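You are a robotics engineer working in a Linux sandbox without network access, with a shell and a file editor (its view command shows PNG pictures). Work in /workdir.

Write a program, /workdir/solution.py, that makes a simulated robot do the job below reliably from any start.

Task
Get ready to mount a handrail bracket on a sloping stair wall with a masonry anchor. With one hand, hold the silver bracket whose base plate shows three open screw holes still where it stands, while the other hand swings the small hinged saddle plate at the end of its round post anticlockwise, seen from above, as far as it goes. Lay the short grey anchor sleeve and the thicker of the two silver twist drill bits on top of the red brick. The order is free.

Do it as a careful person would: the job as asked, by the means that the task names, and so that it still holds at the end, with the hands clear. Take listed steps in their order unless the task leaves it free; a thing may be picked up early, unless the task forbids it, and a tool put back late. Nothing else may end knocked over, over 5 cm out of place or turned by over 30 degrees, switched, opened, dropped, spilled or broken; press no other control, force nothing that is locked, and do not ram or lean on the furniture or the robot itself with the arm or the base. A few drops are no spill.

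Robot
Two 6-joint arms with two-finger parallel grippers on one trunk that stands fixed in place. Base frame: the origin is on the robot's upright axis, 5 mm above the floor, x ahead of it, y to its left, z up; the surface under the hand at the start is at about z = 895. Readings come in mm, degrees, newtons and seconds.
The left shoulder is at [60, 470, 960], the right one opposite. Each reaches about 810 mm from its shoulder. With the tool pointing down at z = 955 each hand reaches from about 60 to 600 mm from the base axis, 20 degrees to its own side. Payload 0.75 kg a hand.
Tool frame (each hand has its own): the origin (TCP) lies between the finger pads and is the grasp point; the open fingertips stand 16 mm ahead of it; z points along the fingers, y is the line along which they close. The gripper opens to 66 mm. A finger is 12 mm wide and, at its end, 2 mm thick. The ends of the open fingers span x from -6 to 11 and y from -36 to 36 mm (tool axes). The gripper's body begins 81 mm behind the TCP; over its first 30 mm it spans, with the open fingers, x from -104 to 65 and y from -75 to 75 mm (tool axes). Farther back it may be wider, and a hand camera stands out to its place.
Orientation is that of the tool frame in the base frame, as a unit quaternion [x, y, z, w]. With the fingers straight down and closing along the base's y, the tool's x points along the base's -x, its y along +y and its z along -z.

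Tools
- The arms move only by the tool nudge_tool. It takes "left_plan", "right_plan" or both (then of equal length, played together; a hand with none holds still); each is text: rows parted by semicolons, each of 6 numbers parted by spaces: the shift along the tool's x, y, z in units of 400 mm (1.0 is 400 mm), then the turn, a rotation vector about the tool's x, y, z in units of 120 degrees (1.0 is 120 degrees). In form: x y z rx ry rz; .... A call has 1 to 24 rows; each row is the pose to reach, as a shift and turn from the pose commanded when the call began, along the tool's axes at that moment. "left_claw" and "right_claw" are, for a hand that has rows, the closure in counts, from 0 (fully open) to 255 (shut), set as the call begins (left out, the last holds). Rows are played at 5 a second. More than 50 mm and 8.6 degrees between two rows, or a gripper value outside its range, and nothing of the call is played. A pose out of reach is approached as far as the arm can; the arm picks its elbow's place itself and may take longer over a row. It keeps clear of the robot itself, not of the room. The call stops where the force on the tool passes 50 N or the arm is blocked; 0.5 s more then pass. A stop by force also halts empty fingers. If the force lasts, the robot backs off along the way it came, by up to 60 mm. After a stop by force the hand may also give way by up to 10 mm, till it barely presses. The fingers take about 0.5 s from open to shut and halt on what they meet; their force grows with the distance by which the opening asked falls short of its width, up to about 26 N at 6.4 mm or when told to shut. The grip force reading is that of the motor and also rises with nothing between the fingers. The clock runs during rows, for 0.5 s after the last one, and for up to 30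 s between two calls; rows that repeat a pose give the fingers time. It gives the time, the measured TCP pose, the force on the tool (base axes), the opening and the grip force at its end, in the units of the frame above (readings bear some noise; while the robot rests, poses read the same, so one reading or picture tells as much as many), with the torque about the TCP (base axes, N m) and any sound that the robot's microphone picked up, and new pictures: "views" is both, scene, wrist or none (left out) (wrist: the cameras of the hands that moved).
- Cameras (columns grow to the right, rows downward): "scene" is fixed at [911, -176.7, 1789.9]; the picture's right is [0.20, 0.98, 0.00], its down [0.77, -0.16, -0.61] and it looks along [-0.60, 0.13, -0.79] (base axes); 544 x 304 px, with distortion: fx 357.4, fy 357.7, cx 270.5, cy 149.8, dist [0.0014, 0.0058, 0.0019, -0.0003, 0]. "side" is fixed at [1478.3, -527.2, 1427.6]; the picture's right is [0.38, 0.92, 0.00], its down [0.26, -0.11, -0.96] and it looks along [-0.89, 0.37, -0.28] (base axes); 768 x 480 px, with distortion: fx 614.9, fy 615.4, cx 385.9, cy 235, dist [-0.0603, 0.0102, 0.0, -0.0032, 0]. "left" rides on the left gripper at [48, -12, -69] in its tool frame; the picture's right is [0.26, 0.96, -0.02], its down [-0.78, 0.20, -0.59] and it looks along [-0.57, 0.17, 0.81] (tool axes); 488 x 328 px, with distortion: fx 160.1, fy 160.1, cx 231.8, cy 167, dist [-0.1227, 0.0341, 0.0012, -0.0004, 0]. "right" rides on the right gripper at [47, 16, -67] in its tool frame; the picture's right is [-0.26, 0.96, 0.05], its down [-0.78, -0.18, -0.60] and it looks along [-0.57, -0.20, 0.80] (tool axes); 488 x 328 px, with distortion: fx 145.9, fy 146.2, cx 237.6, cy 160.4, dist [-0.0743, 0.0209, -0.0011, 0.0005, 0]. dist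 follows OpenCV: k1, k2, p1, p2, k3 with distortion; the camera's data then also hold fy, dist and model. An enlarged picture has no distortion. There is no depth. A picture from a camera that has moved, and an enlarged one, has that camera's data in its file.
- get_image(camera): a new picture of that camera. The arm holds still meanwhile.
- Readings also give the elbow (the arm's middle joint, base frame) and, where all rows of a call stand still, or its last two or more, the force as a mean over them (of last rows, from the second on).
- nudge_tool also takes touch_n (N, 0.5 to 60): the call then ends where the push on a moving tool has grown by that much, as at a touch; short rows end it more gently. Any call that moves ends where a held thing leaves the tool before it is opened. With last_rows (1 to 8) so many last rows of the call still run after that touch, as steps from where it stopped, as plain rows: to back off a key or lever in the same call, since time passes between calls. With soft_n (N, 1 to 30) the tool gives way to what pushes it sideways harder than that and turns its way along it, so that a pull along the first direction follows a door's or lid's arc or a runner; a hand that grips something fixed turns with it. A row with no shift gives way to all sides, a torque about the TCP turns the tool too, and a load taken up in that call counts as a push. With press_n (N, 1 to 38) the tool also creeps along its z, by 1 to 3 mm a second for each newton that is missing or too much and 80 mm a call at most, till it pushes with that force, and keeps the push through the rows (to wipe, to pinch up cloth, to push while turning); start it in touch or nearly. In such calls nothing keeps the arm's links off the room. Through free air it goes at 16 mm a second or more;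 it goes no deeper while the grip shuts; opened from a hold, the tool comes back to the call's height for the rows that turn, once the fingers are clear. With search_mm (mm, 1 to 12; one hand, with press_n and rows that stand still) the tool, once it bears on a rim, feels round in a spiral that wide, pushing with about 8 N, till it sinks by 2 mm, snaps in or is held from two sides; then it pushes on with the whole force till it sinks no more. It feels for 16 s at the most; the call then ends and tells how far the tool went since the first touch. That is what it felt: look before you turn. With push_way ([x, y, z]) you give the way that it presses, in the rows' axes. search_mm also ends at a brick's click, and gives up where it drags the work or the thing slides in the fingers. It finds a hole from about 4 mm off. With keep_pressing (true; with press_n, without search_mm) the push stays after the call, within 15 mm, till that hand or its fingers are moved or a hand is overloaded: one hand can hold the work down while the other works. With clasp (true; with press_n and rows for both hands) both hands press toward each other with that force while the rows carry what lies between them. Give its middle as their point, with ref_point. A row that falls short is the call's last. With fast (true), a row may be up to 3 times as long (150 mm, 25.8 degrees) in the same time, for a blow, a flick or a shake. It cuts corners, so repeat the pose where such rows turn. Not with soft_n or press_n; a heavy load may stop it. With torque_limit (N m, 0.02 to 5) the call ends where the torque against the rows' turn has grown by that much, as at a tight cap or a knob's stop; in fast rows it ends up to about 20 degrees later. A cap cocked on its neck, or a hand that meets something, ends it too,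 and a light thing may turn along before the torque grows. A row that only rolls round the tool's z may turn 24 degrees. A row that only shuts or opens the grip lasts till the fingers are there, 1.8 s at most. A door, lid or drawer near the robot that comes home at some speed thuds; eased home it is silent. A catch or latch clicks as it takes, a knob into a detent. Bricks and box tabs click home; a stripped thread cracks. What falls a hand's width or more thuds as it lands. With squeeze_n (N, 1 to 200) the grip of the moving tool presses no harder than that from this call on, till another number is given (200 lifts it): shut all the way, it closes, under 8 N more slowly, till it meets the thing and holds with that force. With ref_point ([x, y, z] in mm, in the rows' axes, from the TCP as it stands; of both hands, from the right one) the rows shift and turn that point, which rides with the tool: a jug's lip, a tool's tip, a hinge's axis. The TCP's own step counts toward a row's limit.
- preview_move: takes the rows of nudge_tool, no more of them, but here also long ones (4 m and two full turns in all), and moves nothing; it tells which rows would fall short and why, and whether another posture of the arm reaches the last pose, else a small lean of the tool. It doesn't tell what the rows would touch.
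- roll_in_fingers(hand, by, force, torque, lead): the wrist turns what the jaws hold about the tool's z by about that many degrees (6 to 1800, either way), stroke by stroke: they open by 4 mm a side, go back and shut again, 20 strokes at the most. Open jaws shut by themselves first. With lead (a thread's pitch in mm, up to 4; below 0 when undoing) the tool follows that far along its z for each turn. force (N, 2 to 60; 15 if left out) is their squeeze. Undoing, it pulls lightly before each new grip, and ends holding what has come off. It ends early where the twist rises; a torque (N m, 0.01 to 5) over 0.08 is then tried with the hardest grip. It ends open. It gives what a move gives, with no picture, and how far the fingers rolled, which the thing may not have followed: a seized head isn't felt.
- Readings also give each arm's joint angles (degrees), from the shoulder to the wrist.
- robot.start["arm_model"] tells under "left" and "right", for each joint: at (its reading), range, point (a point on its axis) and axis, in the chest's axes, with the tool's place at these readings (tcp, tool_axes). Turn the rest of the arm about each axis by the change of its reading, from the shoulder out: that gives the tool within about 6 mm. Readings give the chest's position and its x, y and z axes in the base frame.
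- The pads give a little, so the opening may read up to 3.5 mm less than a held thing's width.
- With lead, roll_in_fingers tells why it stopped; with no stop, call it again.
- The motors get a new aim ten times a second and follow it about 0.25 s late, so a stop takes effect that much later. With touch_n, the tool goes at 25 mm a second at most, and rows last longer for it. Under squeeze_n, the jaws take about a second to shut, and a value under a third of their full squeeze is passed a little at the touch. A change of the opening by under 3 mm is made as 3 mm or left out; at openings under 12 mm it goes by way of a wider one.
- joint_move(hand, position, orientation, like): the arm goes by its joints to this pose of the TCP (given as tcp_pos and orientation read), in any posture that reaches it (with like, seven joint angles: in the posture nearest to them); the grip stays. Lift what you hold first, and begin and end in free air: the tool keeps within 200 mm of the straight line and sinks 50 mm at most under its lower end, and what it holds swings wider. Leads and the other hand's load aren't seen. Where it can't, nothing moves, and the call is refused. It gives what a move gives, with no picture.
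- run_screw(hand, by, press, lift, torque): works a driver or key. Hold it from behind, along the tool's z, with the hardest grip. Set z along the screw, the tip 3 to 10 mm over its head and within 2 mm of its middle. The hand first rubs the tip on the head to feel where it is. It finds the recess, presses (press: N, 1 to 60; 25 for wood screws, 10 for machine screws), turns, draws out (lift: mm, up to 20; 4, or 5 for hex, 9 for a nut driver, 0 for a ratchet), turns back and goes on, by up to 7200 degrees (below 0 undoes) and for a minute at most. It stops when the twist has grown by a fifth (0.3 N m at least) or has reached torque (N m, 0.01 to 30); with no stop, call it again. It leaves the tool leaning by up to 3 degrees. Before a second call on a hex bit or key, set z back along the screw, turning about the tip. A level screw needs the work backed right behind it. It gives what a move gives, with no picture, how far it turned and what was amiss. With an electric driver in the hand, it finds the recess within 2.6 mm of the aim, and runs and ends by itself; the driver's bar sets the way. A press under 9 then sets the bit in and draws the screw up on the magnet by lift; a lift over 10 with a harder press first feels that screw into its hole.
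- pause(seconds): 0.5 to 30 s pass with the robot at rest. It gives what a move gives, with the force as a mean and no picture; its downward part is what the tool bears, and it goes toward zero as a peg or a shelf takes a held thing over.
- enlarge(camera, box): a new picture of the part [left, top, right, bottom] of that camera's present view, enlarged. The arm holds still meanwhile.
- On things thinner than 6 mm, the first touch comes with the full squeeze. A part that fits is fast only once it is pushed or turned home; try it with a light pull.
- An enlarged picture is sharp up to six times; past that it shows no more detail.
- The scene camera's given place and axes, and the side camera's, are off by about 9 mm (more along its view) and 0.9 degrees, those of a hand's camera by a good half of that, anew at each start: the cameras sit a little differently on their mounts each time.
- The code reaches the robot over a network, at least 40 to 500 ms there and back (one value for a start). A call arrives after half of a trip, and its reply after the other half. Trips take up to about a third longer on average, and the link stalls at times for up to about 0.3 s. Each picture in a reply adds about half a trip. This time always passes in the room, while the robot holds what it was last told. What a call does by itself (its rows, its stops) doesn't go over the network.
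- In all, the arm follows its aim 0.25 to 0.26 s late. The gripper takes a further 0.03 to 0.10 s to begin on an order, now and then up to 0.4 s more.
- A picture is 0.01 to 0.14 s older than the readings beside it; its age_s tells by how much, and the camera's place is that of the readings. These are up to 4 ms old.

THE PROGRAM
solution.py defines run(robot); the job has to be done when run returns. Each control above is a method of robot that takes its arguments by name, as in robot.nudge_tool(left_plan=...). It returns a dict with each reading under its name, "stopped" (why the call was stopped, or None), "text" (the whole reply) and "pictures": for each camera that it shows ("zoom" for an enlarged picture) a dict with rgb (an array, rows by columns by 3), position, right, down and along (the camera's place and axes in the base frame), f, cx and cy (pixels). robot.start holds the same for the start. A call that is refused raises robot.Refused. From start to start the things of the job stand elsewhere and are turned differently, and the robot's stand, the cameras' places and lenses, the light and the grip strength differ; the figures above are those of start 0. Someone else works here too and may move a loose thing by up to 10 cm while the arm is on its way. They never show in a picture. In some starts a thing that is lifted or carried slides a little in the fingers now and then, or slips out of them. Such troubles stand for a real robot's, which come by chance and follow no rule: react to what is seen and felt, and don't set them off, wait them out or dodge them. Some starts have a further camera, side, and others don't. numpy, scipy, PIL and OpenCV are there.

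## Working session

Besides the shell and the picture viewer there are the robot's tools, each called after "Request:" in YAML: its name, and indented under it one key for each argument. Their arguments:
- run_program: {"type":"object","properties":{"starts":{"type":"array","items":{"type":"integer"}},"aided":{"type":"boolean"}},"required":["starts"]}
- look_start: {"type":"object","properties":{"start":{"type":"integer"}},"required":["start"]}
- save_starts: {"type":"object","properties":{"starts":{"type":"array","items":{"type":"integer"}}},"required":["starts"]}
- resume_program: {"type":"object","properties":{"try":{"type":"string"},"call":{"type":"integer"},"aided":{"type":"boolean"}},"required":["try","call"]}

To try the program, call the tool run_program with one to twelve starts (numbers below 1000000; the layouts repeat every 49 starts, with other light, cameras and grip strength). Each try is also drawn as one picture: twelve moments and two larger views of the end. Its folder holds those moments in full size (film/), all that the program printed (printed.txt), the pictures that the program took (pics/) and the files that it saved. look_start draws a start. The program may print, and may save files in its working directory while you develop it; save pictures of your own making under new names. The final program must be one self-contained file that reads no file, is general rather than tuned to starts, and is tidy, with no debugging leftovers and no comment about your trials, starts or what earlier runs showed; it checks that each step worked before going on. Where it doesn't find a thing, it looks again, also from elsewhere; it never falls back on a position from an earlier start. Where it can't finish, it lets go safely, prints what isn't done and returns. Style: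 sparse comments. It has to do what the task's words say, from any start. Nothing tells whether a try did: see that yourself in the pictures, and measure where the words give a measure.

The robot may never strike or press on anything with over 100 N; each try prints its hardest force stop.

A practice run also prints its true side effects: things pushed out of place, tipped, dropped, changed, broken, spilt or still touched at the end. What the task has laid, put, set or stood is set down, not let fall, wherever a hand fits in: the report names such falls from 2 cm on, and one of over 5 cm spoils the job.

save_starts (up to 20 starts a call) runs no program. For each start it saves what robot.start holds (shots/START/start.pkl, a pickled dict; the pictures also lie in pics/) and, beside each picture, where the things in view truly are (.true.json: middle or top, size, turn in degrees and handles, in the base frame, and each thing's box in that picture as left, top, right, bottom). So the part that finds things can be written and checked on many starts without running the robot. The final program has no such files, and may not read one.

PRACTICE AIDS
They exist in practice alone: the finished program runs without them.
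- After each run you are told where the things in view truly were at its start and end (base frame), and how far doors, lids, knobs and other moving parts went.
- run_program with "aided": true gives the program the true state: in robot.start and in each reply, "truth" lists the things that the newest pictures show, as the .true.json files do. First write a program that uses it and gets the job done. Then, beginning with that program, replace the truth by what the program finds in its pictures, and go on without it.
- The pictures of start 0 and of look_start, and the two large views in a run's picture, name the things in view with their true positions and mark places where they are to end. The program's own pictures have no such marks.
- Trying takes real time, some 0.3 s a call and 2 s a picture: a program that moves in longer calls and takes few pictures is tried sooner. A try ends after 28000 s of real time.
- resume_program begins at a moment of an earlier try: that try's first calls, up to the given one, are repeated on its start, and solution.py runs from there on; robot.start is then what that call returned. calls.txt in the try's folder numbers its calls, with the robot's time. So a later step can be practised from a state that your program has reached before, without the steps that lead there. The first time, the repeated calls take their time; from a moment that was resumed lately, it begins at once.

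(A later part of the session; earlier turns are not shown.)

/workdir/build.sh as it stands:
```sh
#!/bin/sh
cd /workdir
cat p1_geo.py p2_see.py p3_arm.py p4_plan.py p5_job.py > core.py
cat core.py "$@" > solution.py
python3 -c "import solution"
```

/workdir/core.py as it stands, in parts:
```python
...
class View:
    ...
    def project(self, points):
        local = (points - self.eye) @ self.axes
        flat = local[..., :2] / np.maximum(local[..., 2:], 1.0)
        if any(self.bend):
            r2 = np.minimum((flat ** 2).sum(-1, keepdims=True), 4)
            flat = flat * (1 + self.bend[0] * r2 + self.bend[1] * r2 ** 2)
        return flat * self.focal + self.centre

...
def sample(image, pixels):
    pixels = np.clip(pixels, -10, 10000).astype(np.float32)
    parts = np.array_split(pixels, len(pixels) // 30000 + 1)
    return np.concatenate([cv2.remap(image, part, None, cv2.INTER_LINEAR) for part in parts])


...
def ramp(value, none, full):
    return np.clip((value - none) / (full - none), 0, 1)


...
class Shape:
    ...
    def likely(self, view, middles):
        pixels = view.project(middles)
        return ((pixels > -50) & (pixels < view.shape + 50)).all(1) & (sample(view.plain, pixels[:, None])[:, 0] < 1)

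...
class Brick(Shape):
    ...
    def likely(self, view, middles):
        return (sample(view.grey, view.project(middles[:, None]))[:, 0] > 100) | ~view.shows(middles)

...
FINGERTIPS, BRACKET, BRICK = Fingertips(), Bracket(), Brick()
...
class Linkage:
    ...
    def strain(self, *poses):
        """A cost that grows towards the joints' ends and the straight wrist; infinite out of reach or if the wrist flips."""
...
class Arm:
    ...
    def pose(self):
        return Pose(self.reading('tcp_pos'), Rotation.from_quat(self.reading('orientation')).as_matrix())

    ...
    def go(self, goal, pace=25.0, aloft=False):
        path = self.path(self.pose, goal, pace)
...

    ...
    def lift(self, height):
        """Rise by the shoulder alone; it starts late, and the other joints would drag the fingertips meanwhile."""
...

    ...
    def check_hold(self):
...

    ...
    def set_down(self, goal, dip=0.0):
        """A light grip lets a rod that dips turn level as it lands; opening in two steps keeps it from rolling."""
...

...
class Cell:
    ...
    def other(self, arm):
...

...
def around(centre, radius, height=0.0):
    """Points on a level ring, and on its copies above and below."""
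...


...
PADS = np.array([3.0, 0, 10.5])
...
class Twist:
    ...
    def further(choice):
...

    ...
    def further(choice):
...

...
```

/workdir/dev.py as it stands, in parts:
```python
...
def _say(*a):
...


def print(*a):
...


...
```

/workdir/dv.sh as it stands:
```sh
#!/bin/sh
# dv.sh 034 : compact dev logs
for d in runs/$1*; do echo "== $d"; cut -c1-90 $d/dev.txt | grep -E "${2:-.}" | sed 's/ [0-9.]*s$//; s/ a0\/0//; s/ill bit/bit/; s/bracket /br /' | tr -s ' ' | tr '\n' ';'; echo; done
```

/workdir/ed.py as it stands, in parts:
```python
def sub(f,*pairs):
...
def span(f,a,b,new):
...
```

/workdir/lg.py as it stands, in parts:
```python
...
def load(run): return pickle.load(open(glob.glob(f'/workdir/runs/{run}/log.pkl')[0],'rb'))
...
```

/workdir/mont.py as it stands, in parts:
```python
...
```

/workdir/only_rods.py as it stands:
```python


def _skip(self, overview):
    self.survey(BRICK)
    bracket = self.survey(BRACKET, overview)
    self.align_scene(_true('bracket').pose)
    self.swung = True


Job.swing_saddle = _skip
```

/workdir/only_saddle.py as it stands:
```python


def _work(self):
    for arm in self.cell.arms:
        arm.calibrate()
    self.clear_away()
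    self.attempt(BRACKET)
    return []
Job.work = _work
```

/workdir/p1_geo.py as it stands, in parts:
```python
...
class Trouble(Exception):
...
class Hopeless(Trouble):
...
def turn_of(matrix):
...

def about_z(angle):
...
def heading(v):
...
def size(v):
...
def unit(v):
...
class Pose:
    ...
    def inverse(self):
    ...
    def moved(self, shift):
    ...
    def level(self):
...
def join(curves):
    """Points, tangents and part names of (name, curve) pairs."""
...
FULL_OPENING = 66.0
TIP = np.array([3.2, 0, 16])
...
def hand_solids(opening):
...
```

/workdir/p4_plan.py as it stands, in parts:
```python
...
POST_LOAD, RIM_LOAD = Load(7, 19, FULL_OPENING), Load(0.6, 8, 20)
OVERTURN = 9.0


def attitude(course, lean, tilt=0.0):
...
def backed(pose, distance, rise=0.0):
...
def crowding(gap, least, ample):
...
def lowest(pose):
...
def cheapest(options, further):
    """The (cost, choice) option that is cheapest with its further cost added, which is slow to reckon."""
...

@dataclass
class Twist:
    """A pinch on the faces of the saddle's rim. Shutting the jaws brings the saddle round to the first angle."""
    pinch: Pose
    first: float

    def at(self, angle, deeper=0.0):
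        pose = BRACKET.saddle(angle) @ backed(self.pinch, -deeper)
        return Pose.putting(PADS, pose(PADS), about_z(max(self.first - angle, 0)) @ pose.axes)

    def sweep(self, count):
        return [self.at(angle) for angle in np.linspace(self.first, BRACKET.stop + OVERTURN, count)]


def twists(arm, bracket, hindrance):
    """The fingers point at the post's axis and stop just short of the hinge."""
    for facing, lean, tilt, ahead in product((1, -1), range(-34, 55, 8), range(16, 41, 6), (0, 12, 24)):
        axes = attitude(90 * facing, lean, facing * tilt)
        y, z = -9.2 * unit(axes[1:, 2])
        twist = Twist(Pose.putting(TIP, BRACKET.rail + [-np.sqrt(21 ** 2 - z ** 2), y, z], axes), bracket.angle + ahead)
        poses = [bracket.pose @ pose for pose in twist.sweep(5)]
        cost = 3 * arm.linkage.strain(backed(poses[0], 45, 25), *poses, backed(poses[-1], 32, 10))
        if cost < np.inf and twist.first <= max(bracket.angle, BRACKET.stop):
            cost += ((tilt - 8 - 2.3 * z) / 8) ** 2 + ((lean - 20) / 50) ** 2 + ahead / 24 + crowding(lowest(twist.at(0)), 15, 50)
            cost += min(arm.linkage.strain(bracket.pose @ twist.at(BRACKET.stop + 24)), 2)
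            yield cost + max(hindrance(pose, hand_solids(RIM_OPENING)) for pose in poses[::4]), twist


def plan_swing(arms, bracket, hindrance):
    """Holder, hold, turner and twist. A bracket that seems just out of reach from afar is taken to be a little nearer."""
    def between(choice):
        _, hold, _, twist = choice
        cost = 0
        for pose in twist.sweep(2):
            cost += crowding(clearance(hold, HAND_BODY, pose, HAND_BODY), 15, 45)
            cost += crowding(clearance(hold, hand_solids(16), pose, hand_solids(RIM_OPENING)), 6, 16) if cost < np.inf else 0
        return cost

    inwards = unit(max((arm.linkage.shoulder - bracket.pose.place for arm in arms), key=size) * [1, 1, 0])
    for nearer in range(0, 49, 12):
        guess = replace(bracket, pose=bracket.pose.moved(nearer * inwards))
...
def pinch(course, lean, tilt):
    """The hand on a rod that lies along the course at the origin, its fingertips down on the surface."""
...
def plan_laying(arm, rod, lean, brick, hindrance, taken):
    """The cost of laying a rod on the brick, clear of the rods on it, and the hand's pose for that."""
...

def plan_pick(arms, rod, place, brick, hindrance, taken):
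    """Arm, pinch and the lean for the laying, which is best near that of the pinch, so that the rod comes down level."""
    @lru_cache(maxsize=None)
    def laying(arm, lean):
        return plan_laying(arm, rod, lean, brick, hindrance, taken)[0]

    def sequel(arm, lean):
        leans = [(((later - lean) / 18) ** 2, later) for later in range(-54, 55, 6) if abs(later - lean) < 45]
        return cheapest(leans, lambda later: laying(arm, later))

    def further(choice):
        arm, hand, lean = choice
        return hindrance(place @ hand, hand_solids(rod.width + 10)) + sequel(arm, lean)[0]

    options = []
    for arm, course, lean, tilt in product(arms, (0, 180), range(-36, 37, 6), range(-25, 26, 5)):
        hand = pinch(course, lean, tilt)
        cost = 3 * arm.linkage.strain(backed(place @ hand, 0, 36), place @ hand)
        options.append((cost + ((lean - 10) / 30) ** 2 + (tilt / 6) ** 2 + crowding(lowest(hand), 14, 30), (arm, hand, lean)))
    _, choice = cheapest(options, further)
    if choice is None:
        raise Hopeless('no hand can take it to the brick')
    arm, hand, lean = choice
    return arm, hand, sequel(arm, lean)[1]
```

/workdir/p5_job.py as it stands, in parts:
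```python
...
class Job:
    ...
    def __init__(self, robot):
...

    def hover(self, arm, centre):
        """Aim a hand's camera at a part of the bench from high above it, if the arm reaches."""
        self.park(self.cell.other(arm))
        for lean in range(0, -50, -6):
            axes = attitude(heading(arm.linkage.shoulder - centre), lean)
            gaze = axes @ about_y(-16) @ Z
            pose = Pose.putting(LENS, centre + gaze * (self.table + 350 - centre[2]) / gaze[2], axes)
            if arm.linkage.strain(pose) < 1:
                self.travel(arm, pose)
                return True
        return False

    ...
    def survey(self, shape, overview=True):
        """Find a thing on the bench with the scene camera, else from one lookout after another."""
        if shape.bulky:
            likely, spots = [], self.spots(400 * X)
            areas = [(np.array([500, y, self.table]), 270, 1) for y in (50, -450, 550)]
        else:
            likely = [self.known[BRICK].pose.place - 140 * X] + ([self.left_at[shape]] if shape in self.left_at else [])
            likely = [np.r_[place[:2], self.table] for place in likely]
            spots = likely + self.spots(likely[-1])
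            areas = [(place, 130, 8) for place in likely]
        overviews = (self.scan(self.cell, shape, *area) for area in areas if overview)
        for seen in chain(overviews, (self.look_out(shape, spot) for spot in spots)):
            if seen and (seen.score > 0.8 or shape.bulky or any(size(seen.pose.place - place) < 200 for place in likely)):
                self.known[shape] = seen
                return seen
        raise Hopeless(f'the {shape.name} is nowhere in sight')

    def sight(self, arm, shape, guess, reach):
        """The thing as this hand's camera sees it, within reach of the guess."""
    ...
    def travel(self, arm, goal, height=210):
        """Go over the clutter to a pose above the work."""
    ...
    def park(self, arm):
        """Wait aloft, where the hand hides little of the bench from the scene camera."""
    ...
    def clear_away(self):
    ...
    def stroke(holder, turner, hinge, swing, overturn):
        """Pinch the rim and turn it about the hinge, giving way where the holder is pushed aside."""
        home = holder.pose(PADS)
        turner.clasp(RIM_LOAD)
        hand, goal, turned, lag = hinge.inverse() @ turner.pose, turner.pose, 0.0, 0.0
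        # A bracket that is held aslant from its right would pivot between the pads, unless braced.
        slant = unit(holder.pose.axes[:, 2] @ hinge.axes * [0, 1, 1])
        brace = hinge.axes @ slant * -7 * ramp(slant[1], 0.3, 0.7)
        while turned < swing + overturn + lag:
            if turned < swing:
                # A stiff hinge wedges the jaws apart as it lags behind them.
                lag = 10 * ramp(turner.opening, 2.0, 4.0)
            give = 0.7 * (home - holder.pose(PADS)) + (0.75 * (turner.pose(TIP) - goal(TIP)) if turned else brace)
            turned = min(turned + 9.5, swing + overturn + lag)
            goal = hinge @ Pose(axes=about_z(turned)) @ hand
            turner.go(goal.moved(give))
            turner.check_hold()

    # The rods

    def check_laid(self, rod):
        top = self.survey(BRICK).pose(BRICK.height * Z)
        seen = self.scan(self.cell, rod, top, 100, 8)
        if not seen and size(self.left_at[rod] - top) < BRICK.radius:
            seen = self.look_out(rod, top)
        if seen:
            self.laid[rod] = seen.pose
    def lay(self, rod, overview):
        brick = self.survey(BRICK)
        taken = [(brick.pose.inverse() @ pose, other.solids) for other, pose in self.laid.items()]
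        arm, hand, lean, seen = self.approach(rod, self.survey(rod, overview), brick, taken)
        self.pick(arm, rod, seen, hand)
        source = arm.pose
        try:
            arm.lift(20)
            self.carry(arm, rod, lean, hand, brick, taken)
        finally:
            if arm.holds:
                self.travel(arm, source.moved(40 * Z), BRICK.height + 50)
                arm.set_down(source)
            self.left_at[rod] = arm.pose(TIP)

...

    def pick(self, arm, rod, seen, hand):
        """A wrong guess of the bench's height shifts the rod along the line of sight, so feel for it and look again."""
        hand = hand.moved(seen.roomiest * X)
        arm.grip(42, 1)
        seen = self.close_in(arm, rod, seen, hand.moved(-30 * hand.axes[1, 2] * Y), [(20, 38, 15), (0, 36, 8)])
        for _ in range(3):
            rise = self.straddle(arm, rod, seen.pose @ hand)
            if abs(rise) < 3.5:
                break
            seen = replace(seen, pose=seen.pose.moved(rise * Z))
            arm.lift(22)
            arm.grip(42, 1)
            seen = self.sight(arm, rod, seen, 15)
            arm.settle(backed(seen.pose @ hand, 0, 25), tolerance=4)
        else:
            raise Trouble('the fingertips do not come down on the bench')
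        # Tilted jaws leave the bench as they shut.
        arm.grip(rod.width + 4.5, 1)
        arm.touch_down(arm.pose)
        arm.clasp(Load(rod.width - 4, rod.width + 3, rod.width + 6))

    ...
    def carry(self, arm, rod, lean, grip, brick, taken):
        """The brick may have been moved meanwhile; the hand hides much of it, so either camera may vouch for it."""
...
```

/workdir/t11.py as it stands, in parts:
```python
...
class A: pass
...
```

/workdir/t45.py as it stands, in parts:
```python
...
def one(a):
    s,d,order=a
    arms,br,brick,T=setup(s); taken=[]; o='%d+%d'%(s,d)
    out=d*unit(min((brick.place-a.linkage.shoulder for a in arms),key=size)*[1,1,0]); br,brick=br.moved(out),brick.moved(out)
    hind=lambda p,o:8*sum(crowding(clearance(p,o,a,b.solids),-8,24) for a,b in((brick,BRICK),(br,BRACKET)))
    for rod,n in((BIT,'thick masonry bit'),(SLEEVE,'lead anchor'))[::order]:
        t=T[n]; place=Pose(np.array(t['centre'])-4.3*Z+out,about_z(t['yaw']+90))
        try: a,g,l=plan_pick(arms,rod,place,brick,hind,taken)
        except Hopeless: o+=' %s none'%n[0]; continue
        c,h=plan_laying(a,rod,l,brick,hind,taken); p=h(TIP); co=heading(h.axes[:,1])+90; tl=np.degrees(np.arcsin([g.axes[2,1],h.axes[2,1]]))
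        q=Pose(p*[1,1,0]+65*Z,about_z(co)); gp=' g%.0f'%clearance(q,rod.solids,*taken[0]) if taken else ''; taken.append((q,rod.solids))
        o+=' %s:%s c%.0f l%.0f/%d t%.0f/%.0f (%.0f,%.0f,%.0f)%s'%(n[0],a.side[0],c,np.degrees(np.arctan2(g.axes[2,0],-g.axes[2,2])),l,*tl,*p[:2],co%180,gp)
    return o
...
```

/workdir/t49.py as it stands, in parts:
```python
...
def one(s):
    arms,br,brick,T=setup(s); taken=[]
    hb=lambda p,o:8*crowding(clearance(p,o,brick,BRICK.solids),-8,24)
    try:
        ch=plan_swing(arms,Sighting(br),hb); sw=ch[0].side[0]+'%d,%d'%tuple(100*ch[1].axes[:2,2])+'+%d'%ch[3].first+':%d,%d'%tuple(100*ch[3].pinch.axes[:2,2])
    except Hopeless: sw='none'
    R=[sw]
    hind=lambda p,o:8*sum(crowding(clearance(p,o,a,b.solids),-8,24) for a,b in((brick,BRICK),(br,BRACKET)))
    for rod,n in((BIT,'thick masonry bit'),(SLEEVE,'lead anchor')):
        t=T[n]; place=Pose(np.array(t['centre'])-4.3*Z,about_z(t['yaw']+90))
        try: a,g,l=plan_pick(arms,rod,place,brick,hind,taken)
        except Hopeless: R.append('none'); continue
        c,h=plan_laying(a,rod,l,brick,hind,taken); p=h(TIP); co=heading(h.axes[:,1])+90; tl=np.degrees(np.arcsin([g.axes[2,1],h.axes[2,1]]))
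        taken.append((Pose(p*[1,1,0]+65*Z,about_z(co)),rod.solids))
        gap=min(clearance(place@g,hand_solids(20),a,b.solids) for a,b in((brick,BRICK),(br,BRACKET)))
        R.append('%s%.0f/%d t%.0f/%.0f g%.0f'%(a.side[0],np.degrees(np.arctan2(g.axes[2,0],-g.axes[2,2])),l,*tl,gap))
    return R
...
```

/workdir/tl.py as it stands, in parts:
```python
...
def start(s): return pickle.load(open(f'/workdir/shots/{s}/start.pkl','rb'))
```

```bash
cd /workdir && cp p4_plan.py p4_v45.txt && cp p5_job.py p5_v45.txt && cat > /tmp/e.py <<'E'
from ed import *
s=open('p4_plan.py').read()
s=s[:s.index('def plan_pick(')]+'''@dataclass
class Pick:
    """A pinch on a rod and the lean to lay it with: on the brick, or on the bench for a next arm to take it on."""
    arm: Arm
    hand: Pose
    lean: float
    next_arm: Arm = None


def plan_pick(arms, rod, place, brick, hindrance, taken):
    """The lean for the laying is best near that of the pinch, so that the rod comes down level."""
    @lru_cache(maxsize=None)
    def laying(arm, lean):
        return plan_laying(arm, rod, lean, brick, hindrance, taken)[0]

    def direct(arm, lean):
        leans = [(((later - lean) / 18) ** 2, later) for later in range(-54, 55, 6) if abs(later - lean) < 45]
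        return cheapest(leans, lambda later: laying(arm, later))

    def sequel(pick):
        cost, lean = direct(pick.arm, pick.lean)
        return (cost, replace(pick, lean=lean)) if cost <= relay else (relay, replace(pick, next_arm=nearest))

    nearest = min(arms, key=lambda arm: size(arm.linkage.shoulder - brick.place))
    relay, options = 4 + direct(nearest, HANDY_LEAN)[0], []
    for arm, course, lean, tilt in product(arms, (0, 180), range(-42, 37, 6), range(-25, 26, 5)):
        hand = pinch(course, lean, tilt)
        cost = 3 * arm.linkage.strain(backed(place @ hand, 0, 36), place @ hand) + ((lean - 10) / 30) ** 2 + (tilt / 6) ** 2
        options.append((cost + crowding(lowest(hand), 14 * (lean > 0), 30), Pick(arm, hand, lean)))
    _, pick = cheapest(options, lambda one: hindrance(place @ one.hand, hand_solids(rod.width + 10)) + sequel(one)[0])
    if pick is None:
        raise Hopeless('no hand can take it to the brick')
    return sequel(pick)[1]


def plan_relay(pick, spots, hindrance):
    """The hand's pose for putting a rod down on one of the spots, pointing at the next arm's shoulder."""
    options = []
    for spot, course in product(spots, (0, 180)):
        place = Pose(spot, about_z(heading(pick.next_arm.linkage.shoulder - spot)))
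        poses = place @ pinch(course, pick.lean, 0), place @ pinch(0, HANDY_LEAN, 0)
        strains = [arm.linkage.strain(pose.moved(60 * Z), pose) for arm, pose in zip((pick.arm, pick.next_arm), poses)]
        options.append((3 * sum(strains), poses))
    _, poses = cheapest(options, lambda both: sum(hindrance(pose, hand_solids(FULL_OPENING)) for pose in both))
    if poses is None:
        raise Trouble('the bench has no bare place to pass it on')
    return poses[0]


'''
open('p4_plan.py','w').write(s)
sub('p4_plan.py',('OVERTURN = 9.0\n','OVERTURN = 9.0\nHANDY_LEAN = -30\n'))
span('p5_job.py','        arm, hand, lean, seen = self.approach(','    def pick(self','''        pick, relay, seen = self.approach(rod, self.survey(rod, overview), brick, taken)
        arm = pick.arm
        self.pick(arm, rod, seen, pick.hand)
        on_bench = relay or arm.pose
        try:
            arm.lift(20)
            if not relay:
                self.carry(arm, rod, pick.lean, pick.hand, brick, taken)
        finally:
            if arm.holds:
                self.travel(arm, on_bench.moved(40 * Z), BRICK.height + 50)
                arm.set_down(on_bench)
            self.left_at[rod] = arm.pose(TIP)

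    def approach(self, rod, seen, brick, taken):
        """Bring a hand over the rod; plan anew if from there it is seen to be more in the way of other things."""
        hindrance = self.hindrance(rod)
        for _ in range(3):
            pick = plan_pick(self.cell.arms, rod, seen.pose, brick.pose, hindrance, taken)
            relay = pick.next_arm and plan_relay(pick, self.bare_spots(seen.pose.place), hindrance)
            self.park(self.cell.other(pick.arm))
            self.travel(pick.arm, backed(seen.pose @ pick.hand, 60, 40))
            guess, seen = seen, self.sight(pick.arm, rod, seen, 50)
            planned, found = (hindrance(one.pose @ pick.hand, hand_solids(rod.width + 10)) for one in (guess, seen))
            if found < planned + 4:
                return pick, relay, seen
        raise Trouble('the fingers have no room beside it')

''')
sub('p5_job.py',('''    def hover(self, arm, centre):''','''    def bare_spots(self, centre):
        """Places about a centre where the bench is light and empty for a hand's width."""
        self.clear_away()
        view = self.cell.view(around(centre, 300), 0.7)
        spots = centre + np.array(list(product(range(-240, 241, 20), range(-240, 241, 20), [0])))
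        patch = np.array([point for point in product(range(-45, 46, 3), range(-45, 46, 3), [0]) if size(point) <= 45])
        return spots[sample(view.grey, view.project(spots[:, None] + patch)).min(1) > 150] if view else []

    def hover(self, arm, centre):'''),
('''            likely = [self.known[BRICK].pose.place - 140 * X] + ([self.left_at[shape]] if shape in self.left_at else [])
''','''            likely = ([self.left_at[shape]] if shape in self.left_at else []) + [self.known[BRICK].pose.place - 140 * X]
'''),('self.spots(likely[-1])','self.spots(likely[0])'))
E
cat ed.py; PYTHONPATH=. python3 /tmp/e.py && ./build.sh && grep -n -B3 -A3 "def pick(self" p5_job.py
sed -i 's/try: a,g,l=plan_pick(arms,rod,place,brick,hind,taken)/try: a,g,l,place,tag=pp(arms,rod,place,brick,hind,taken,s)/' t45.py t49.py t24.py
sed -i "s/%(n\[0\],a.side\[0\]/%(n[0],tag+a.side[0]/" t45.py; sed -i "s/g%.0f'%(a.side\[0\]/g%.0f'%(tag+a.side[0]/" t49.py
cat >> t11.py <<'E'
def pp(arms,rod,place,brick,hind,taken,s):
    p=plan_pick(arms,rod,place,brick,hind,taken); tag=''
    if p.next_arm:
        j=A(); j.clear_away=lambda:0; j.cell=A(); j.cell.view=lambda *a:View(start(s)['pictures']['scene'])
        try: h=plan_relay(p,Job.bare_spots(j,place.place),hind)
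        except Trouble: raise Hopeless
        place=Pose(np.r_[h(TIP)[:2],place.place[2]],about_z(heading(h.axes[:,1])+90))
        tag='[%s %d t%.0f to %d,%d]'%(p.arm.side[0],p.lean,np.degrees(np.arcsin(p.hand.axes[2,1])),*place.place[:2]); p=plan_pick(arms,rod,place,brick,hind,taken)
        if p.next_arm: raise Hopeless
    return p.arm,p.hand,p.lean,place,tag
E
time python3 t45.py 40 -15,0,15,30 1; python3 t49.py c a | tail -1 | cut -c1-1500
```

```text
def sub(f,*pairs):
    p=open(f).read()
    for a,b in pairs:
        assert p.count(a)>=1,(f,a)
        p=p.replace(a,b)
    open(f,'w').write(p)
def span(f,a,b,new):
    p=open(f).read(); i=p.index(a); j=p.index(b,i+1)
    open(f,'w').write(p[:i]+new+p[j:])
283-                return pick, relay, seen
284-        raise Trouble('the fingers have no room beside it')
285-
286:    def pick(self, arm, rod, seen, hand):
287-        """A wrong guess of the bench's height shifts the rod along the line of sight, so feel for it and look again."""
288-        hand = hand.moved(seen.roomiest * X)
289-        arm.grip(42, 1)
40+-15 t:r c1 l30/54 t-5/0 (-42,0,135) l:[l -42 t-10 to 386,61]r c3 l-30/-54 t0/12 (6,18,105) g28
40+0 t:r c2 l30/54 t-5/0 (-42,0,135) l:[l -42 t-10 to 399,69]r c4 l-30/-54 t0/0 (-6,18,120) g25
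40+15 t:r c3 l30/54 t-5/12 (-54,0,135) l:[l -42 t-15 to 391,56]r c5 l-30/-54 t0/0 (-18,18,120) g25
40+30 t:r c6 l-36/-54 t5/-12 (-54,9,135) l:[l -42 t-15 to 404,64]r c8 l-36/-54 t0/0 (-18,27,120) g25
changed: 16b l-12/-30 t20/0 g16 -> [r -36 t0 to 355,50]l-24/-36 t0/0 g67 | 40s r-24/-54 t15/0 g-7 -> [l -42 t-10 to 399,69]r-30/-54 t0/0 g25
real	0m16.890s
user	0m33.156s
sys	0m0.140s
```

```bash
cd /workdir && grep -n "plan_pick\|approach\|Job\.\w* =" dev.py inject*.py only_rods.py | head; ./build.sh dev.py
```

```text
inject2.py:27:Job.survey, Job.carry = _survey2, _carry2
only_rods.py:10:Job.swing_saddle = _skip
```

Request:
run_program:
  starts: [40,89,138,212]
  aided: true

```text
start 40: the program ran to its end; ended at 466 s after 362 calls; force stops 0; side effects: none; picture: runs/048_start40/film.png
truly, at the start (base frame, mm): bare handrail bracket middle [435.0, -92.0, 943.0], turned -149.0 degrees; bracket saddle middle [470.0, -149.0, 972.0], turned to -0.0 degrees (shut -40.0, open 40.0); lead anchor middle [539.0, -51.0, 911.0], turned -117.0 degrees; brick middle [687.0, -78.0, 938.0], turned 90.0 degrees; thick masonry bit middle [568.0, -78.0, 910.0], turned -33.0 degrees; pointed pan-head screw middle [535.0, -6.0, 910.0], turned 25.0 degrees; machine screw middle [604.0, -260.0, 910.0], turned 64.0 degrees; machine screw middle [612.0, -236.0, 910.0], turned 82.0 degrees; concrete screw middle [602.0, -362.0, 910.0], turned -72.0 degrees; concrete screw middle [603.0, -371.0, 910.0], turned -67.0 degrees; concrete screw middle [602.0, -381.0, 910.0], turned -63.0 degrees
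truly, at the end (base frame, mm): bare handrail bracket middle [433.0, -96.0, 943.0], turned -149.0 degrees; bracket saddle middle [470.0, -150.0, 972.0], turned to 40.0 degrees (shut -40.0, open 40.0); lead anchor middle [677.0, -76.0, 976.0], turned 122.0 degrees; brick middle [687.0, -78.0, 938.0], turned 90.0 degrees; thick masonry bit middle [691.0, -122.0, 975.0], turned -45.0 degrees; blow-out pump middle [447.0, 400.0, 927.0], turned -178.0 degrees
truly, parts that move: bracket saddle turns from -40 (shut) to 40 (open) degrees: -0 at the start, -0 to 40 on the way, 40 at the end; pump plunger slides from 0 (shut) to 90 (open) mm: -0 at the start, -0 to -0 on the way, -0 at the end

start 89: the program ran to its end; ended at 413 s after 419 calls; force stops 0; side effects: none; picture: runs/048_start89/film.png
truly, at the start (base frame, mm): bare handrail bracket middle [435.0, -92.0, 943.0], turned -149.0 degrees; bracket saddle middle [470.0, -149.0, 972.0], turned to -0.0 degrees (shut -40.0, open 40.0); lead anchor middle [539.0, -51.0, 911.0], turned -117.0 degrees; brick middle [687.0, -78.0, 938.0], turned 90.0 degrees; thick masonry bit middle [568.0, -78.0, 910.0], turned -33.0 degrees; pointed pan-head screw middle [535.0, -6.0, 910.0], turned 25.0 degrees; machine screw middle [604.0, -260.0, 910.0], turned 64.0 degrees; machine screw middle [612.0, -236.0, 910.0], turned 82.0 degrees; concrete screw middle [602.0, -362.0, 910.0], turned -72.0 degrees; concrete screw middle [603.0, -371.0, 910.0], turned -67.0 degrees; concrete screw middle [602.0, -381.0, 910.0], turned -63.0 degrees; blow-out pump middle [447.0, 400.0, 927.0], turned -178.0 degrees
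truly, at the end (base frame, mm): bare handrail bracket middle [436.0, -92.0, 943.0], turned -150.0 degrees; bracket saddle middle [472.0, -146.0, 972.0], turned to 38.5 degrees (shut -40.0, open 40.0); lead anchor middle [667.0, -100.0, 976.0], turned 120.0 degrees; brick middle [687.0, -78.0, 938.0], turned 90.0 degrees; thick masonry bit middle [685.0, -129.0, 975.0], turned -47.0 degrees; blow-out pump middle [447.0, 400.0, 927.0], turned -178.0 degrees
truly, parts that move: bracket saddle turns from -40 (shut) to 40 (open) degrees: -0 at the start, -0 to 38.5 on the way, 38.5 at the end; pump plunger slides from 0 (shut) to 90 (open) mm: -0 at the start, -0 to -0 on the way, -0 at the end; drill speed slider slides from 0 (shut) to 12 (open) mm: 0 at the start, 0 to 0 on the way, 0 at the end

start 138: the program ran to its end; ended at 407 s after 400 calls; force stops 0; side effects: none; picture: runs/048_start138/film.png
truly, at the start (base frame, mm): bare handrail bracket middle [435.0, -92.0, 943.0], turned -149.0 degrees; bracket saddle middle [470.0, -149.0, 972.0], turned to -0.0 degrees (shut -40.0, open 40.0); lead anchor middle [539.0, -51.0, 911.0], turned -117.0 degrees; brick middle [687.0, -78.0, 938.0], turned 90.0 degrees; thick masonry bit middle [568.0, -78.0, 910.0], turned -33.0 degrees; pointed pan-head screw middle [535.0, -6.0, 910.0], turned 25.0 degrees; machine screw middle [604.0, -260.0, 910.0], turned 64.0 degrees; machine screw middle [612.0, -236.0, 910.0], turned 82.0 degrees; concrete screw middle [602.0, -362.0, 910.0], turned -72.0 degrees; concrete screw middle [603.0, -371.0, 910.0], turned -67.0 degrees; concrete screw middle [602.0, -381.0, 910.0], turned -63.0 degrees; blow-out pump middle [447.0, 400.0, 927.0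], turned -178.0 degrees
truly, at the end (base frame, mm): bare handrail bracket middle [436.0, -93.0, 943.0], turned -150.0 degrees; bracket saddle middle [472.0, -147.0, 972.0], turned to 40.0 degrees (shut -40.0, open 40.0); lead anchor middle [681.0, -63.0, 976.0], turned 98.0 degrees; brick middle [686.0, -78.0, 938.0], turned 90.0 degrees; thick masonry bit middle [688.0, -111.0, 975.0], turned -45.0 degrees; blow-out pump middle [447.0, 400.0, 927.0], turned -178.0 degrees
truly, parts that move: bracket saddle turns from -40 (shut) to 40 (open) degrees: -0 at the start, -0 to 40 on the way, 40 at the end; pump plunger slides from 0 (shut) to 90 (open) mm: -0 at the start, -0 to -0 on the way, -0 at the end

start 212: the program ran to its end; ended at 333 s after 336 calls; force stops 0; side effects: none; picture: runs/048_start212/film.png
truly, at the start (base frame, mm): bare handrail bracket middle [402.0, -89.0, 933.0], turned 116.0 degrees; bracket saddle middle [342.0, -118.0, 962.0], turned to -0.0 degrees (shut -40.0, open 40.0); lead anchor middle [485.0, 55.0, 901.0], turned -113.0 degrees; brick middle [630.0, 114.0, 929.0], turned 112.0 degrees; thick masonry bit middle [515.0, 30.0, 900.0], turned -29.0 degrees; pointed pan-head screw middle [478.0, 100.0, 901.0], turned 28.0 degrees; machine screw middle [562.0, -149.0, 900.0], turned 67.0 degrees; machine screw middle [569.0, -125.0, 900.0], turned 86.0 degrees; concrete screw middle [567.0, -252.0, 901.0], turned -68.0 degrees; concrete screw middle [569.0, -261.0, 901.0], turned -64.0 degrees; concrete screw middle [568.0, -270.0, 901.0], turned -60.0 degrees
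truly, at the end (base frame, mm): bare handrail bracket middle [403.0, -88.0, 933.0], turned 116.0 degrees; bracket saddle middle [347.0, -120.0, 962.0], turned to 40.0 degrees (shut -40.0, open 40.0); lead anchor middle [629.0, 73.0, 966.0], turned -106.0 degrees; brick middle [630.0, 113.0, 929.0], turned 112.0 degrees; thick masonry bit middle [610.0, 150.0, 965.0], turned 67.0 degrees; drill speed slider middle [514.0, -584.0, 1139.0], slid to 0.0 (shut 0.0, open 12.0); blow-out pump middle [365.0, 499.0, 917.0], turned -175.0 degrees; hammer drill middle [519.0, -589.0, 1037.0], turned 43.0 degrees
truly, parts that move: bracket saddle turns from -40 (shut) to 40 (open) degrees: -0 at the start, -0 to 40 on the way, 40 at the end; drill mode collar turns from 0 (shut) to 90 (open) degrees: 45 at the start, 45 to 45 on the way, 45 at the end; drill speed slider slides from 0 (shut) to 12 (open) mm: 0 at the start, 0 to 0 on the way, 0 at the end
```

```bash
cd /workdir; cat runs/048*/printed.txt | cut -c1-200 | head; ./dv.sh 048_start89 'bracket|:' | cut -c1-900; ./dv.sh 048_start40 'sleeve|:' | cut -c1-900; cat dev.py | head -70; cat bm.py
```

```text
== runs/048_start89
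 9 br s0.65 d[ -3 -3 -11] y-1 a1/-0; 12 br s0.63 d[ 9 4 -3] y-4 a0/-0; 15 br s0.62 d[ 7 4 -2] y-4 a1/-0; 17 br s0.66 d[ 6 3 -2] y-4 a1/-0; 20 br s0.58 d[ 6 3 -1] y-4 a2/-0; 28 br s0.52 d[-1 5 -1] y-3 a-0/0; 31 br s0.55 d[-1 3 -1] y-3; 34 br s0.60 d[-1 4 -1] y-3; 36 br s0.61 d[-1 2 0] y-6 a5/0; 49 br s0.55 d[-2 0 -3] y-2 a39/38; 58 br s0.57 d[ 6 1 -1] y-4 a42/38; 65 br s0.65 d[ 3 0 -2] y1 a39/38;
== runs/048_start40
172 sleeve s0.98 d[ 9 7 -1] y-1;176 sleeve s1.00 d[ 4 4 -1] y-6;179 sleeve s1.00 d[ 2 4 -1] y-6;181 sleeve s1.00 d[ 2 3 -1] y-5;253 sleeve s0.00 d[ 287 -154 64] y-62;258 sleeve s1.00 d[ 7 10 -1] y9;261 sleeve s1.00 d[-1 4 -1] y-2;264 sleeve s0.91 d[-1 6 -1] y-3;266 sleeve s0.99 d[ 0 6 -1] y-4;292 sleeve s1.00 d[-4 3 3] y-4;362 sleeve s1.00 d[13 7 -1] y1;


# ---- dev hooks
import pickle as _pk, time as _time
_T, _LOG, _PIC = {}, [], {}
_NAMES = {'bracket': 'bare handrail bracket', 'brick': 'brick', 'anchor sleeve': 'lead anchor', 'thick drill bit': 'thick masonry bit'}


def _true(name):
    t = _T.get(_NAMES.get(name))
    if not t:
        return None
    if name == 'bracket':
        A = about_z(t['yaw'] + 90)
        s = _T['bracket saddle']
        return Sighting(Pose(np.array(s['pivot']) - A @ BRACKET.pivot, A), s['now'])
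    if name == 'brick':
        return Sighting(Pose(t['centre'][:2] + [t['foot_top_z'][0]], about_z(t['yaw'])))
    return Sighting(Pose(np.array(t['centre']) - 4.3 * Z, about_z(t['yaw'] + 90)))


class _Spy:
    def __init__(self, robot):
        self._r, self.start, self.Refused, self.n = robot, robot.start, robot.Refused, 0
        _T.update({t['name']: t for t in robot.start.get('truth') or []})

    def __getattr__(self, name):
        def call(**kw):
            r = getattr(self._r, name)(**kw)
            self.n += 1
            _T.update({t['name']: t for t in r.get('truth') or []})
            _LOG.append(('call', self.n, name, kw, {k: v for k, v in r.items() if k not in ('pictures', 'text')},
                         [l for l in r['text'].split('\n') if 'reach' in l or 'sound' in l.lower() or 'stop' in l.lower()]))
            return r
        return call


_view_init, _find, _rfind, _run = View.__init__, Shape.find, Rod.find, run


def _init(self, picture, shift=0.0, blockers=(), cast=1):
    _view_init(self, picture, shift, blockers, cast)
    self.source = (dict(picture, cast=cast), shift)


def _keep(view):
    picture, shift = view.source
    return (dict(picture, rgb=cv2.imencode('.png', np.round(picture['rgb']).astype(np.uint8))[1]), shift,
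            [(p.place, p.axes, [s.corners for s in ss], m) for p, ss, m in view.blockers])


def _plain(s):
    return s and (s.pose.place, s.pose.axes, s.angle, s.score)


_adj = Brick.adjusted


def _logged_find(self, view, guess, *a, **k):
    t0 = _time.time()
    seen = (_adj if not a else _find if self.bulky else _rfind)(self, view, guess, *a, **k)
    true = _true(self.name)
    _LOG.append(('find', _SPY.n, self.name, _keep(view), _plain(guess), a, k, _plain(seen), _plain(true), _T.get(_NAMES.get(self.name))))
    ref = true or guess
    Rod.symmetry = 180
    yaw = (heading(seen.pose.axes[:, 0]) - heading(ref.pose.axes[:, 0]) + self.symmetry / 2) % self.symmetry - self.symmetry / 2
    _say('%3d %-7s s%.2f d%s y%.0f a%.0f/%.0f %.1fs' % (_SPY.n, self.name[-7:] + '*' * (not a), seen.score, np.round(seen.pose.place - ref.pose.place).astype(int), yaw, seen.angle, ref.angle, _time.time() - t0))
    return seen


from lg import *
for a in sys.argv[1:]:
  for d in sorted(glob.glob('runs/'+a)):
    run=d.split('/')[-1]
    L=load(run); p0=None;out=[];last=None;r=None
    for e in L:
        if e[0]=='call' and 'left_tcp_pos' in e[4]: r=e[4]
        if e[0]!='find' or e[2]!='bracket': continue
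        t=sg(e[8]); p0=p0 or t.pose
        g=np.array([15,0,66])
        c=(*(p0.local(t.pose(g))-g).round().astype(int),int(round(heading(t.pose.axes[:,0]@p0.axes))),e[9]['tilt'] if len(e)>9 else -1,int(round(t.angle)))
        if c!=last: out.append('%d:%d,%d,%d y%d t%d a%d'%(e[1],*c)+(' w%.1f/%.1f'%(r['left_gripper_width'],r['right_gripper_width']) if r and max(r['left_gripper_width'],r['right_gripper_width'])<25 else ''))
        last=c
    print(run,' | '.join(out[1:]))
```

```bash
cd /workdir && cat > sa.py <<'E'
# per stroke: turner's opening and read yaw along the stroke, holder's yaw, true angle after it
from lg import *
for a in sys.argv[1:]:
  for d in sorted(glob.glob('runs/'+a)):
    run=d.split('/')[-1]
    try: L=load(run)
    except Exception: continue
    st=[];out=[];R={}
    for e in L:
        if e[0]=='call' and 'left_tcp_pos' in e[4]:
            R=e[4]; w=R['left_gripper_width'],R['right_gripper_width']
            if max(w)<18: st.append(R)
        if e[0]=='find' and e[2]=='bracket' and st:
            t,h=('left','right')[::1 if st[0]['left_gripper_width']<st[0]['right_gripper_width'] else -1]
            yaw=lambda s,r:turn_of(Rotation.from_quat(r[s+'_orientation']).as_matrix()@Rotation.from_quat(st[0][s+'_orientation']).as_matrix().T)[2]
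            out.append('%s w%s T%.0f H%.0f >%.1f(%.0f)'%(t[0],','.join('%.0f'%(10*r[t+'_gripper_width']) for r in st[1:]),yaw(t,st[-1]),yaw(h,st[-1]),e[8][2],e[7][2])); st=[]
    print(run[1:3]+'.'+run[9:],' | '.join(out))
E
python3 sa.py '038*' '042*' '043*' '044*' '048*'
```

```text
38.107 
38.114 
38.116 
38.125 
38.160 
42.163 r w19,19,19,19,26,31 T49 H0 >40.0(41)
42.169 r w26,27,29,27,27,36 T53 H1 >40.0(40)
42.170 r w53,53,49,49,46,53,53 T58 H1 >40.0(40)
42.172 r w23,23,23,23,25,30 T50 H1 >40.0(39)
43.158 l w38,38,38,38,38 T44 H0 >40.0(41)
43.171 l w24,24,31 T27 H1 >40.0(40)
43.180 r w30,30,30 T26 H0 >39.2(39)
43.181 l w27,23,35 T27 H1 >40.0(40)
43.182 l w23,23,26 T25 H1 >40.0(40)
43.183 
44.183 l w27,27,41,43 T29 H0 >40.0(40)
44.232 l w30,33,45,48 T31 H1 >40.0(38)
44.281 l w T0 H0 >0.2(1) | l w T0 H0 >0.4(1) | l w52,52,52,52,61 T42 H0 >40.0(38)
44.330 l w32,32,35,41 T31 H0 >40.0(39)
48.138 r w33,33,33,37,37 T44 H0 >40.0(41)
48.212 r w19,19,19,19,28,30 T49 H0 >40.0(40)
48.40 r w39,39,39,39,44 T44 H0 >40.0(40)
48.89 r w26,26,26,29,29 T39 H0 >38.5(39)
```

```bash
cd /workdir && cat > /tmp/e.py <<'E'
from ed import *
span('p5_job.py',"        hand, goal, turned, lag = hinge.inverse()","    # The rods",'''        hand, goal, turned, lag = hinge.inverse() @ turner.pose, turner.pose, 0.0, 0.0
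        swinging = turner.opening
        # A bracket that is held aslant from its right would pivot between the pads, unless braced.
        slant = unit(holder.pose.axes[:, 2] @ hinge.axes * [0, 1, 1])
        brace = hinge.axes @ slant * -7 * ramp(slant[1], 0.3, 0.7)
        while turned < swing + overturn + lag:
            give = 0.7 * (home - holder.pose(PADS)) + (0.75 * (turner.pose(TIP) - goal(TIP)) if turned else brace)
            turned = min(turned + 9.5, swing + overturn + lag)
            goal = hinge @ Pose(axes=about_z(turned)) @ hand
            turner.go(goal.moved(give))
            turner.check_hold()
            # A stiff hinge wedges the jaws apart as it lags behind them, and its stop wedges them further.
            swinging = turner.opening if turned < swing else swinging
            stop_felt = turner.opening > swinging + 0.45
            lag = min(10 * ramp(swinging, 2.0, 4.0) + (0 if stop_felt else 5), 10)

''')
E
PYTHONPATH=. python3 /tmp/e.py; cat > tb.py <<'E'


def _tinit(self, *a):
    import traceback
    Exception.__init__(self, *a)
    _say('TB %d: %s < ' % (_SPY.n, a[0][:30]) + '<'.join(f.name[:9] for f in traceback.extract_stack()[-2:-6:-1]))
Trouble.__init__ = _tinit
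E
cat tb.py >> dev.py; ./build.sh dev.py only_saddle.py
```

```text
(no output)
```

Request:
run_program:
  starts: [41,89,180]
  aided: true

```text
start 41: the program ran to its end; ended at 116 s after 85 calls; force stops 0; side effects: none; picture: runs/049_start41/film.png
truly, at the start (base frame, mm): bare handrail bracket middle [403.0, 112.0, 930.0], turned 173.0 degrees; bracket saddle middle [395.0, 46.0, 959.0], turned to -0.0 degrees (shut -40.0, open 40.0); lead anchor middle [471.0, 224.0, 897.0], turned -113.0 degrees; brick middle [628.0, 230.0, 925.0], turned 89.0 degrees; thick masonry bit middle [501.0, 199.0, 896.0], turned -29.0 degrees; pointed pan-head screw middle [464.0, 269.0, 897.0], turned 29.0 degrees; concrete screw middle [556.0, -82.0, 897.0], turned -68.0 degrees; machine screw middle [550.0, 21.0, 896.0], turned 68.0 degrees; concrete screw middle [558.0, -91.0, 897.0], turned -63.0 degrees; concrete screw middle [557.0, -100.0, 897.0], turned -59.0 degrees; machine screw middle [557.0, 45.0, 896.0], turned 86.0 degrees; thin masonry bit middle [566.0, -202.0, 895.0], turned -60.0 degrees; drill speed slider middle [505.0, -410.0, 1136.0], slid to 0.0 (shut 0.0, open 12.0); hammer drill middle [511.0, -415.0, 1033.0], turned 50.0 degrees; bracket cover plate middle [666.0, -68.0, 896.0], turned 10.0 degrees
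truly, at the end (base frame, mm): bare handrail bracket middle [404.0, 113.0, 930.0], turned 173.0 degrees; bracket saddle middle [400.0, 47.0, 959.0], turned to 40.0 degrees (shut -40.0, open 40.0); lead anchor middle [471.0, 224.0, 897.0], turned -113.0 degrees; brick middle [628.0, 230.0, 925.0], turned 89.0 degrees; thick masonry bit middle [501.0, 199.0, 896.0], turned -29.0 degrees; drill speed slider middle [505.0, -410.0, 1136.0], slid to 0.0 (shut 0.0, open 12.0); hammer drill middle [511.0, -415.0, 1033.0], turned 50.0 degrees; drill direction switch middle [522.0, -424.0, 1073.0], slid to -0.0 (shut -5.0, open 5.0); drill trigger middle [537.0, -436.0, 1055.0], slid to -0.0 (shut 0.0, open 8.0); drill mode collar middle [555.0, -452.0, 1103.0], turned to 45.0 degrees (shut 0.0, open 90.0); drill chuck middle [580.0, -473.0, 1103.0], turned to 0.0 degrees (shut 0.0, open 150.0); pointed pan-head screw middle [464.0, 269.0, 897.0], turned 29.0 degrees; battery pack middle [528.0, -429.0, 917.0], turned 50.0 degrees
truly, parts that move: bracket saddle turns from -40 (shut) to 40 (open) degrees: -0 at the start, -0 to 40 on the way, 40 at the end; drill speed slider slides from 0 (shut) to 12 (open) mm: 0 at the start, 0 to 0 on the way, 0 at the end; drill direction switch slides from -5 (shut) to 5 (open) mm: -0 at the start, -0 to -0 on the way, -0 at the end; drill trigger slides from 0 (shut) to 8 (open) mm: -0 at the start, -0 to -0 on the way, -0 at the end; drill mode collar turns from 0 (shut) to 90 (open) degrees: 45 at the start, 45 to 45 on the way, 45 at the end; drill chuck turns from 0 (shut) to 150 (open) degrees: 0 at the start, 0 to 0 on the way, 0 at the end

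start 89: the program ran to its end; ended at 91 s after 62 calls; force stops 0; side effects: none; picture: runs/049_start89/film.png
truly, at the start (base frame, mm): bare handrail bracket middle [435.0, -92.0, 943.0], turned -149.0 degrees; bracket saddle middle [470.0, -149.0, 972.0], turned to -0.0 degrees (shut -40.0, open 40.0); lead anchor middle [539.0, -51.0, 911.0], turned -117.0 degrees; brick middle [687.0, -78.0, 938.0], turned 90.0 degrees; thick masonry bit middle [568.0, -78.0, 910.0], turned -33.0 degrees; pointed pan-head screw middle [535.0, -6.0, 910.0], turned 25.0 degrees; machine screw middle [604.0, -260.0, 910.0], turned 64.0 degrees; machine screw middle [612.0, -236.0, 910.0], turned 82.0 degrees; concrete screw middle [602.0, -362.0, 910.0], turned -72.0 degrees; concrete screw middle [603.0, -371.0, 910.0], turned -67.0 degrees; concrete screw middle [602.0, -381.0, 910.0], turned -63.0 degrees; blow-out pump middle [447.0, 400.0, 927.0], turned -178.0 degrees
truly, at the end (base frame, mm): bare handrail bracket middle [434.0, -91.0, 943.0], turned -149.0 degrees; bracket saddle middle [470.0, -145.0, 972.0], turned to 40.0 degrees (shut -40.0, open 40.0); lead anchor middle [539.0, -51.0, 911.0], turned -117.0 degrees; brick middle [687.0, -78.0, 938.0], turned 90.0 degrees; thick masonry bit middle [568.0, -78.0, 910.0], turned -33.0 degrees; blow-out pump middle [447.0, 400.0, 927.0], turned -178.0 degrees
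truly, parts that move: bracket saddle turns from -40 (shut) to 40 (open) degrees: -0 at the start, -0 to 40 on the way, 40 at the end

start 180: the program ran to its end; ended at 123 s after 69 calls; force stops 0; side effects: none; picture: runs/049_start180/film.png
truly, at the start (base frame, mm): bare handrail bracket middle [367.0, 124.0, 936.0], turned -128.0 degrees; bracket saddle middle [419.0, 82.0, 965.0], turned to -0.0 degrees (shut -40.0, open 40.0); lead anchor middle [513.0, 251.0, 903.0], turned -122.0 degrees; brick middle [653.0, 241.0, 931.0], turned 72.0 degrees; thick masonry bit middle [539.0, 222.0, 903.0], turned -38.0 degrees; drill speed slider middle [437.0, -383.0, 1142.0], slid to 0.0 (shut 0.0, open 12.0); hammer drill middle [442.0, -389.0, 1039.0], turned 43.0 degrees; drill direction switch middle [452.0, -400.0, 1079.0], slid to -0.0 (shut -5.0, open 5.0); drill mode collar middle [481.0, -431.0, 1109.0], turned to 45.0 degrees (shut 0.0, open 90.0); drill trigger middle [465.0, -413.0, 1061.0], slid to -0.0 (shut 0.0, open 8.0); drill chuck middle [503.0, -455.0, 1109.0], turned to 0.0 degrees (shut 0.0, open 150.0); safety goggles middle [374.0, -586.0, 933.0], turned 99.0 degrees; battery pack middle [457.0, -405.0, 924.0], turned 43.0 degrees; pack release button middle [497.0, -448.0, 918.0], turned to -0.0 degrees (shut 0.0, open 12.0); pointed pan-head screw middle [513.0, 297.0, 903.0], turned 19.0 degrees; covered handrail bracket middle [610.0, -584.0, 936.0], turned -166.0 degrees
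truly, at the end (base frame, mm): bare handrail bracket middle [366.0, 123.0, 936.0], turned -128.0 degrees; bracket saddle middle [420.0, 86.0, 965.0], turned to 40.0 degrees (shut -40.0, open 40.0); lead anchor middle [513.0, 251.0, 903.0], turned -122.0 degrees; brick middle [653.0, 241.0, 931.0], turned 72.0 degrees; thick masonry bit middle [539.0, 222.0, 903.0], turned -38.0 degrees; drill speed slider middle [437.0, -383.0, 1142.0], slid to 0.0 (shut 0.0, open 12.0); hammer drill middle [442.0, -389.0, 1039.0], turned 43.0 degrees; drill direction switch middle [452.0, -400.0, 1079.0], slid to -0.0 (shut -5.0, open 5.0); drill mode collar middle [481.0, -431.0, 1109.0], turned to 45.0 degrees (shut 0.0, open 90.0); drill trigger middle [465.0, -413.0, 1061.0], slid to -0.0 (shut 0.0, open 8.0); drill chuck middle [503.0, -455.0, 1109.0], turned to 0.0 degrees (shut 0.0, open 150.0); battery pack middle [457.0, -405.0, 924.0], turned 43.0 degrees; pack release button middle [497.0, -448.0, 918.0], turned to -0.0 degrees (shut 0.0, open 12.0); safety goggles middle [374.0, -586.0, 933.0], turned 99.0 degrees; pointed pan-head screw middle [513.0, 297.0, 903.0], turned 19.0 degrees; thin masonry bit middle [536.0, -185.0, 901.0], turned -69.0 degrees
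truly, parts that move: bracket saddle turns from -40 (shut) to 40 (open) degrees: -0 at the start, -0 to 40 on the way, 40 at the end; drill speed slider slides from 0 (shut) to 12 (open) mm: 0 at the start, 0 to 0 on the way, 0 at the end; drill direction switch slides from -5 (shut) to 5 (open) mm: -0 at the start, -0 to -0 on the way, -0 at the end; drill mode collar turns from 0 (shut) to 90 (open) degrees: 45 at the start, 45 to 45 on the way, 45 at the end; drill trigger slides from 0 (shut) to 8 (open) mm: -0 at the start, -0 to -0 on the way, -0 at the end; drill chuck turns from 0 (shut) to 150 (open) degrees: 0 at the start, 0 to 0 on the way, 0 at the end; pack release button turns from 0 (shut) to 12 (open) degrees: -0 at the start, -0 to -0 on the way, -0 at the end
```

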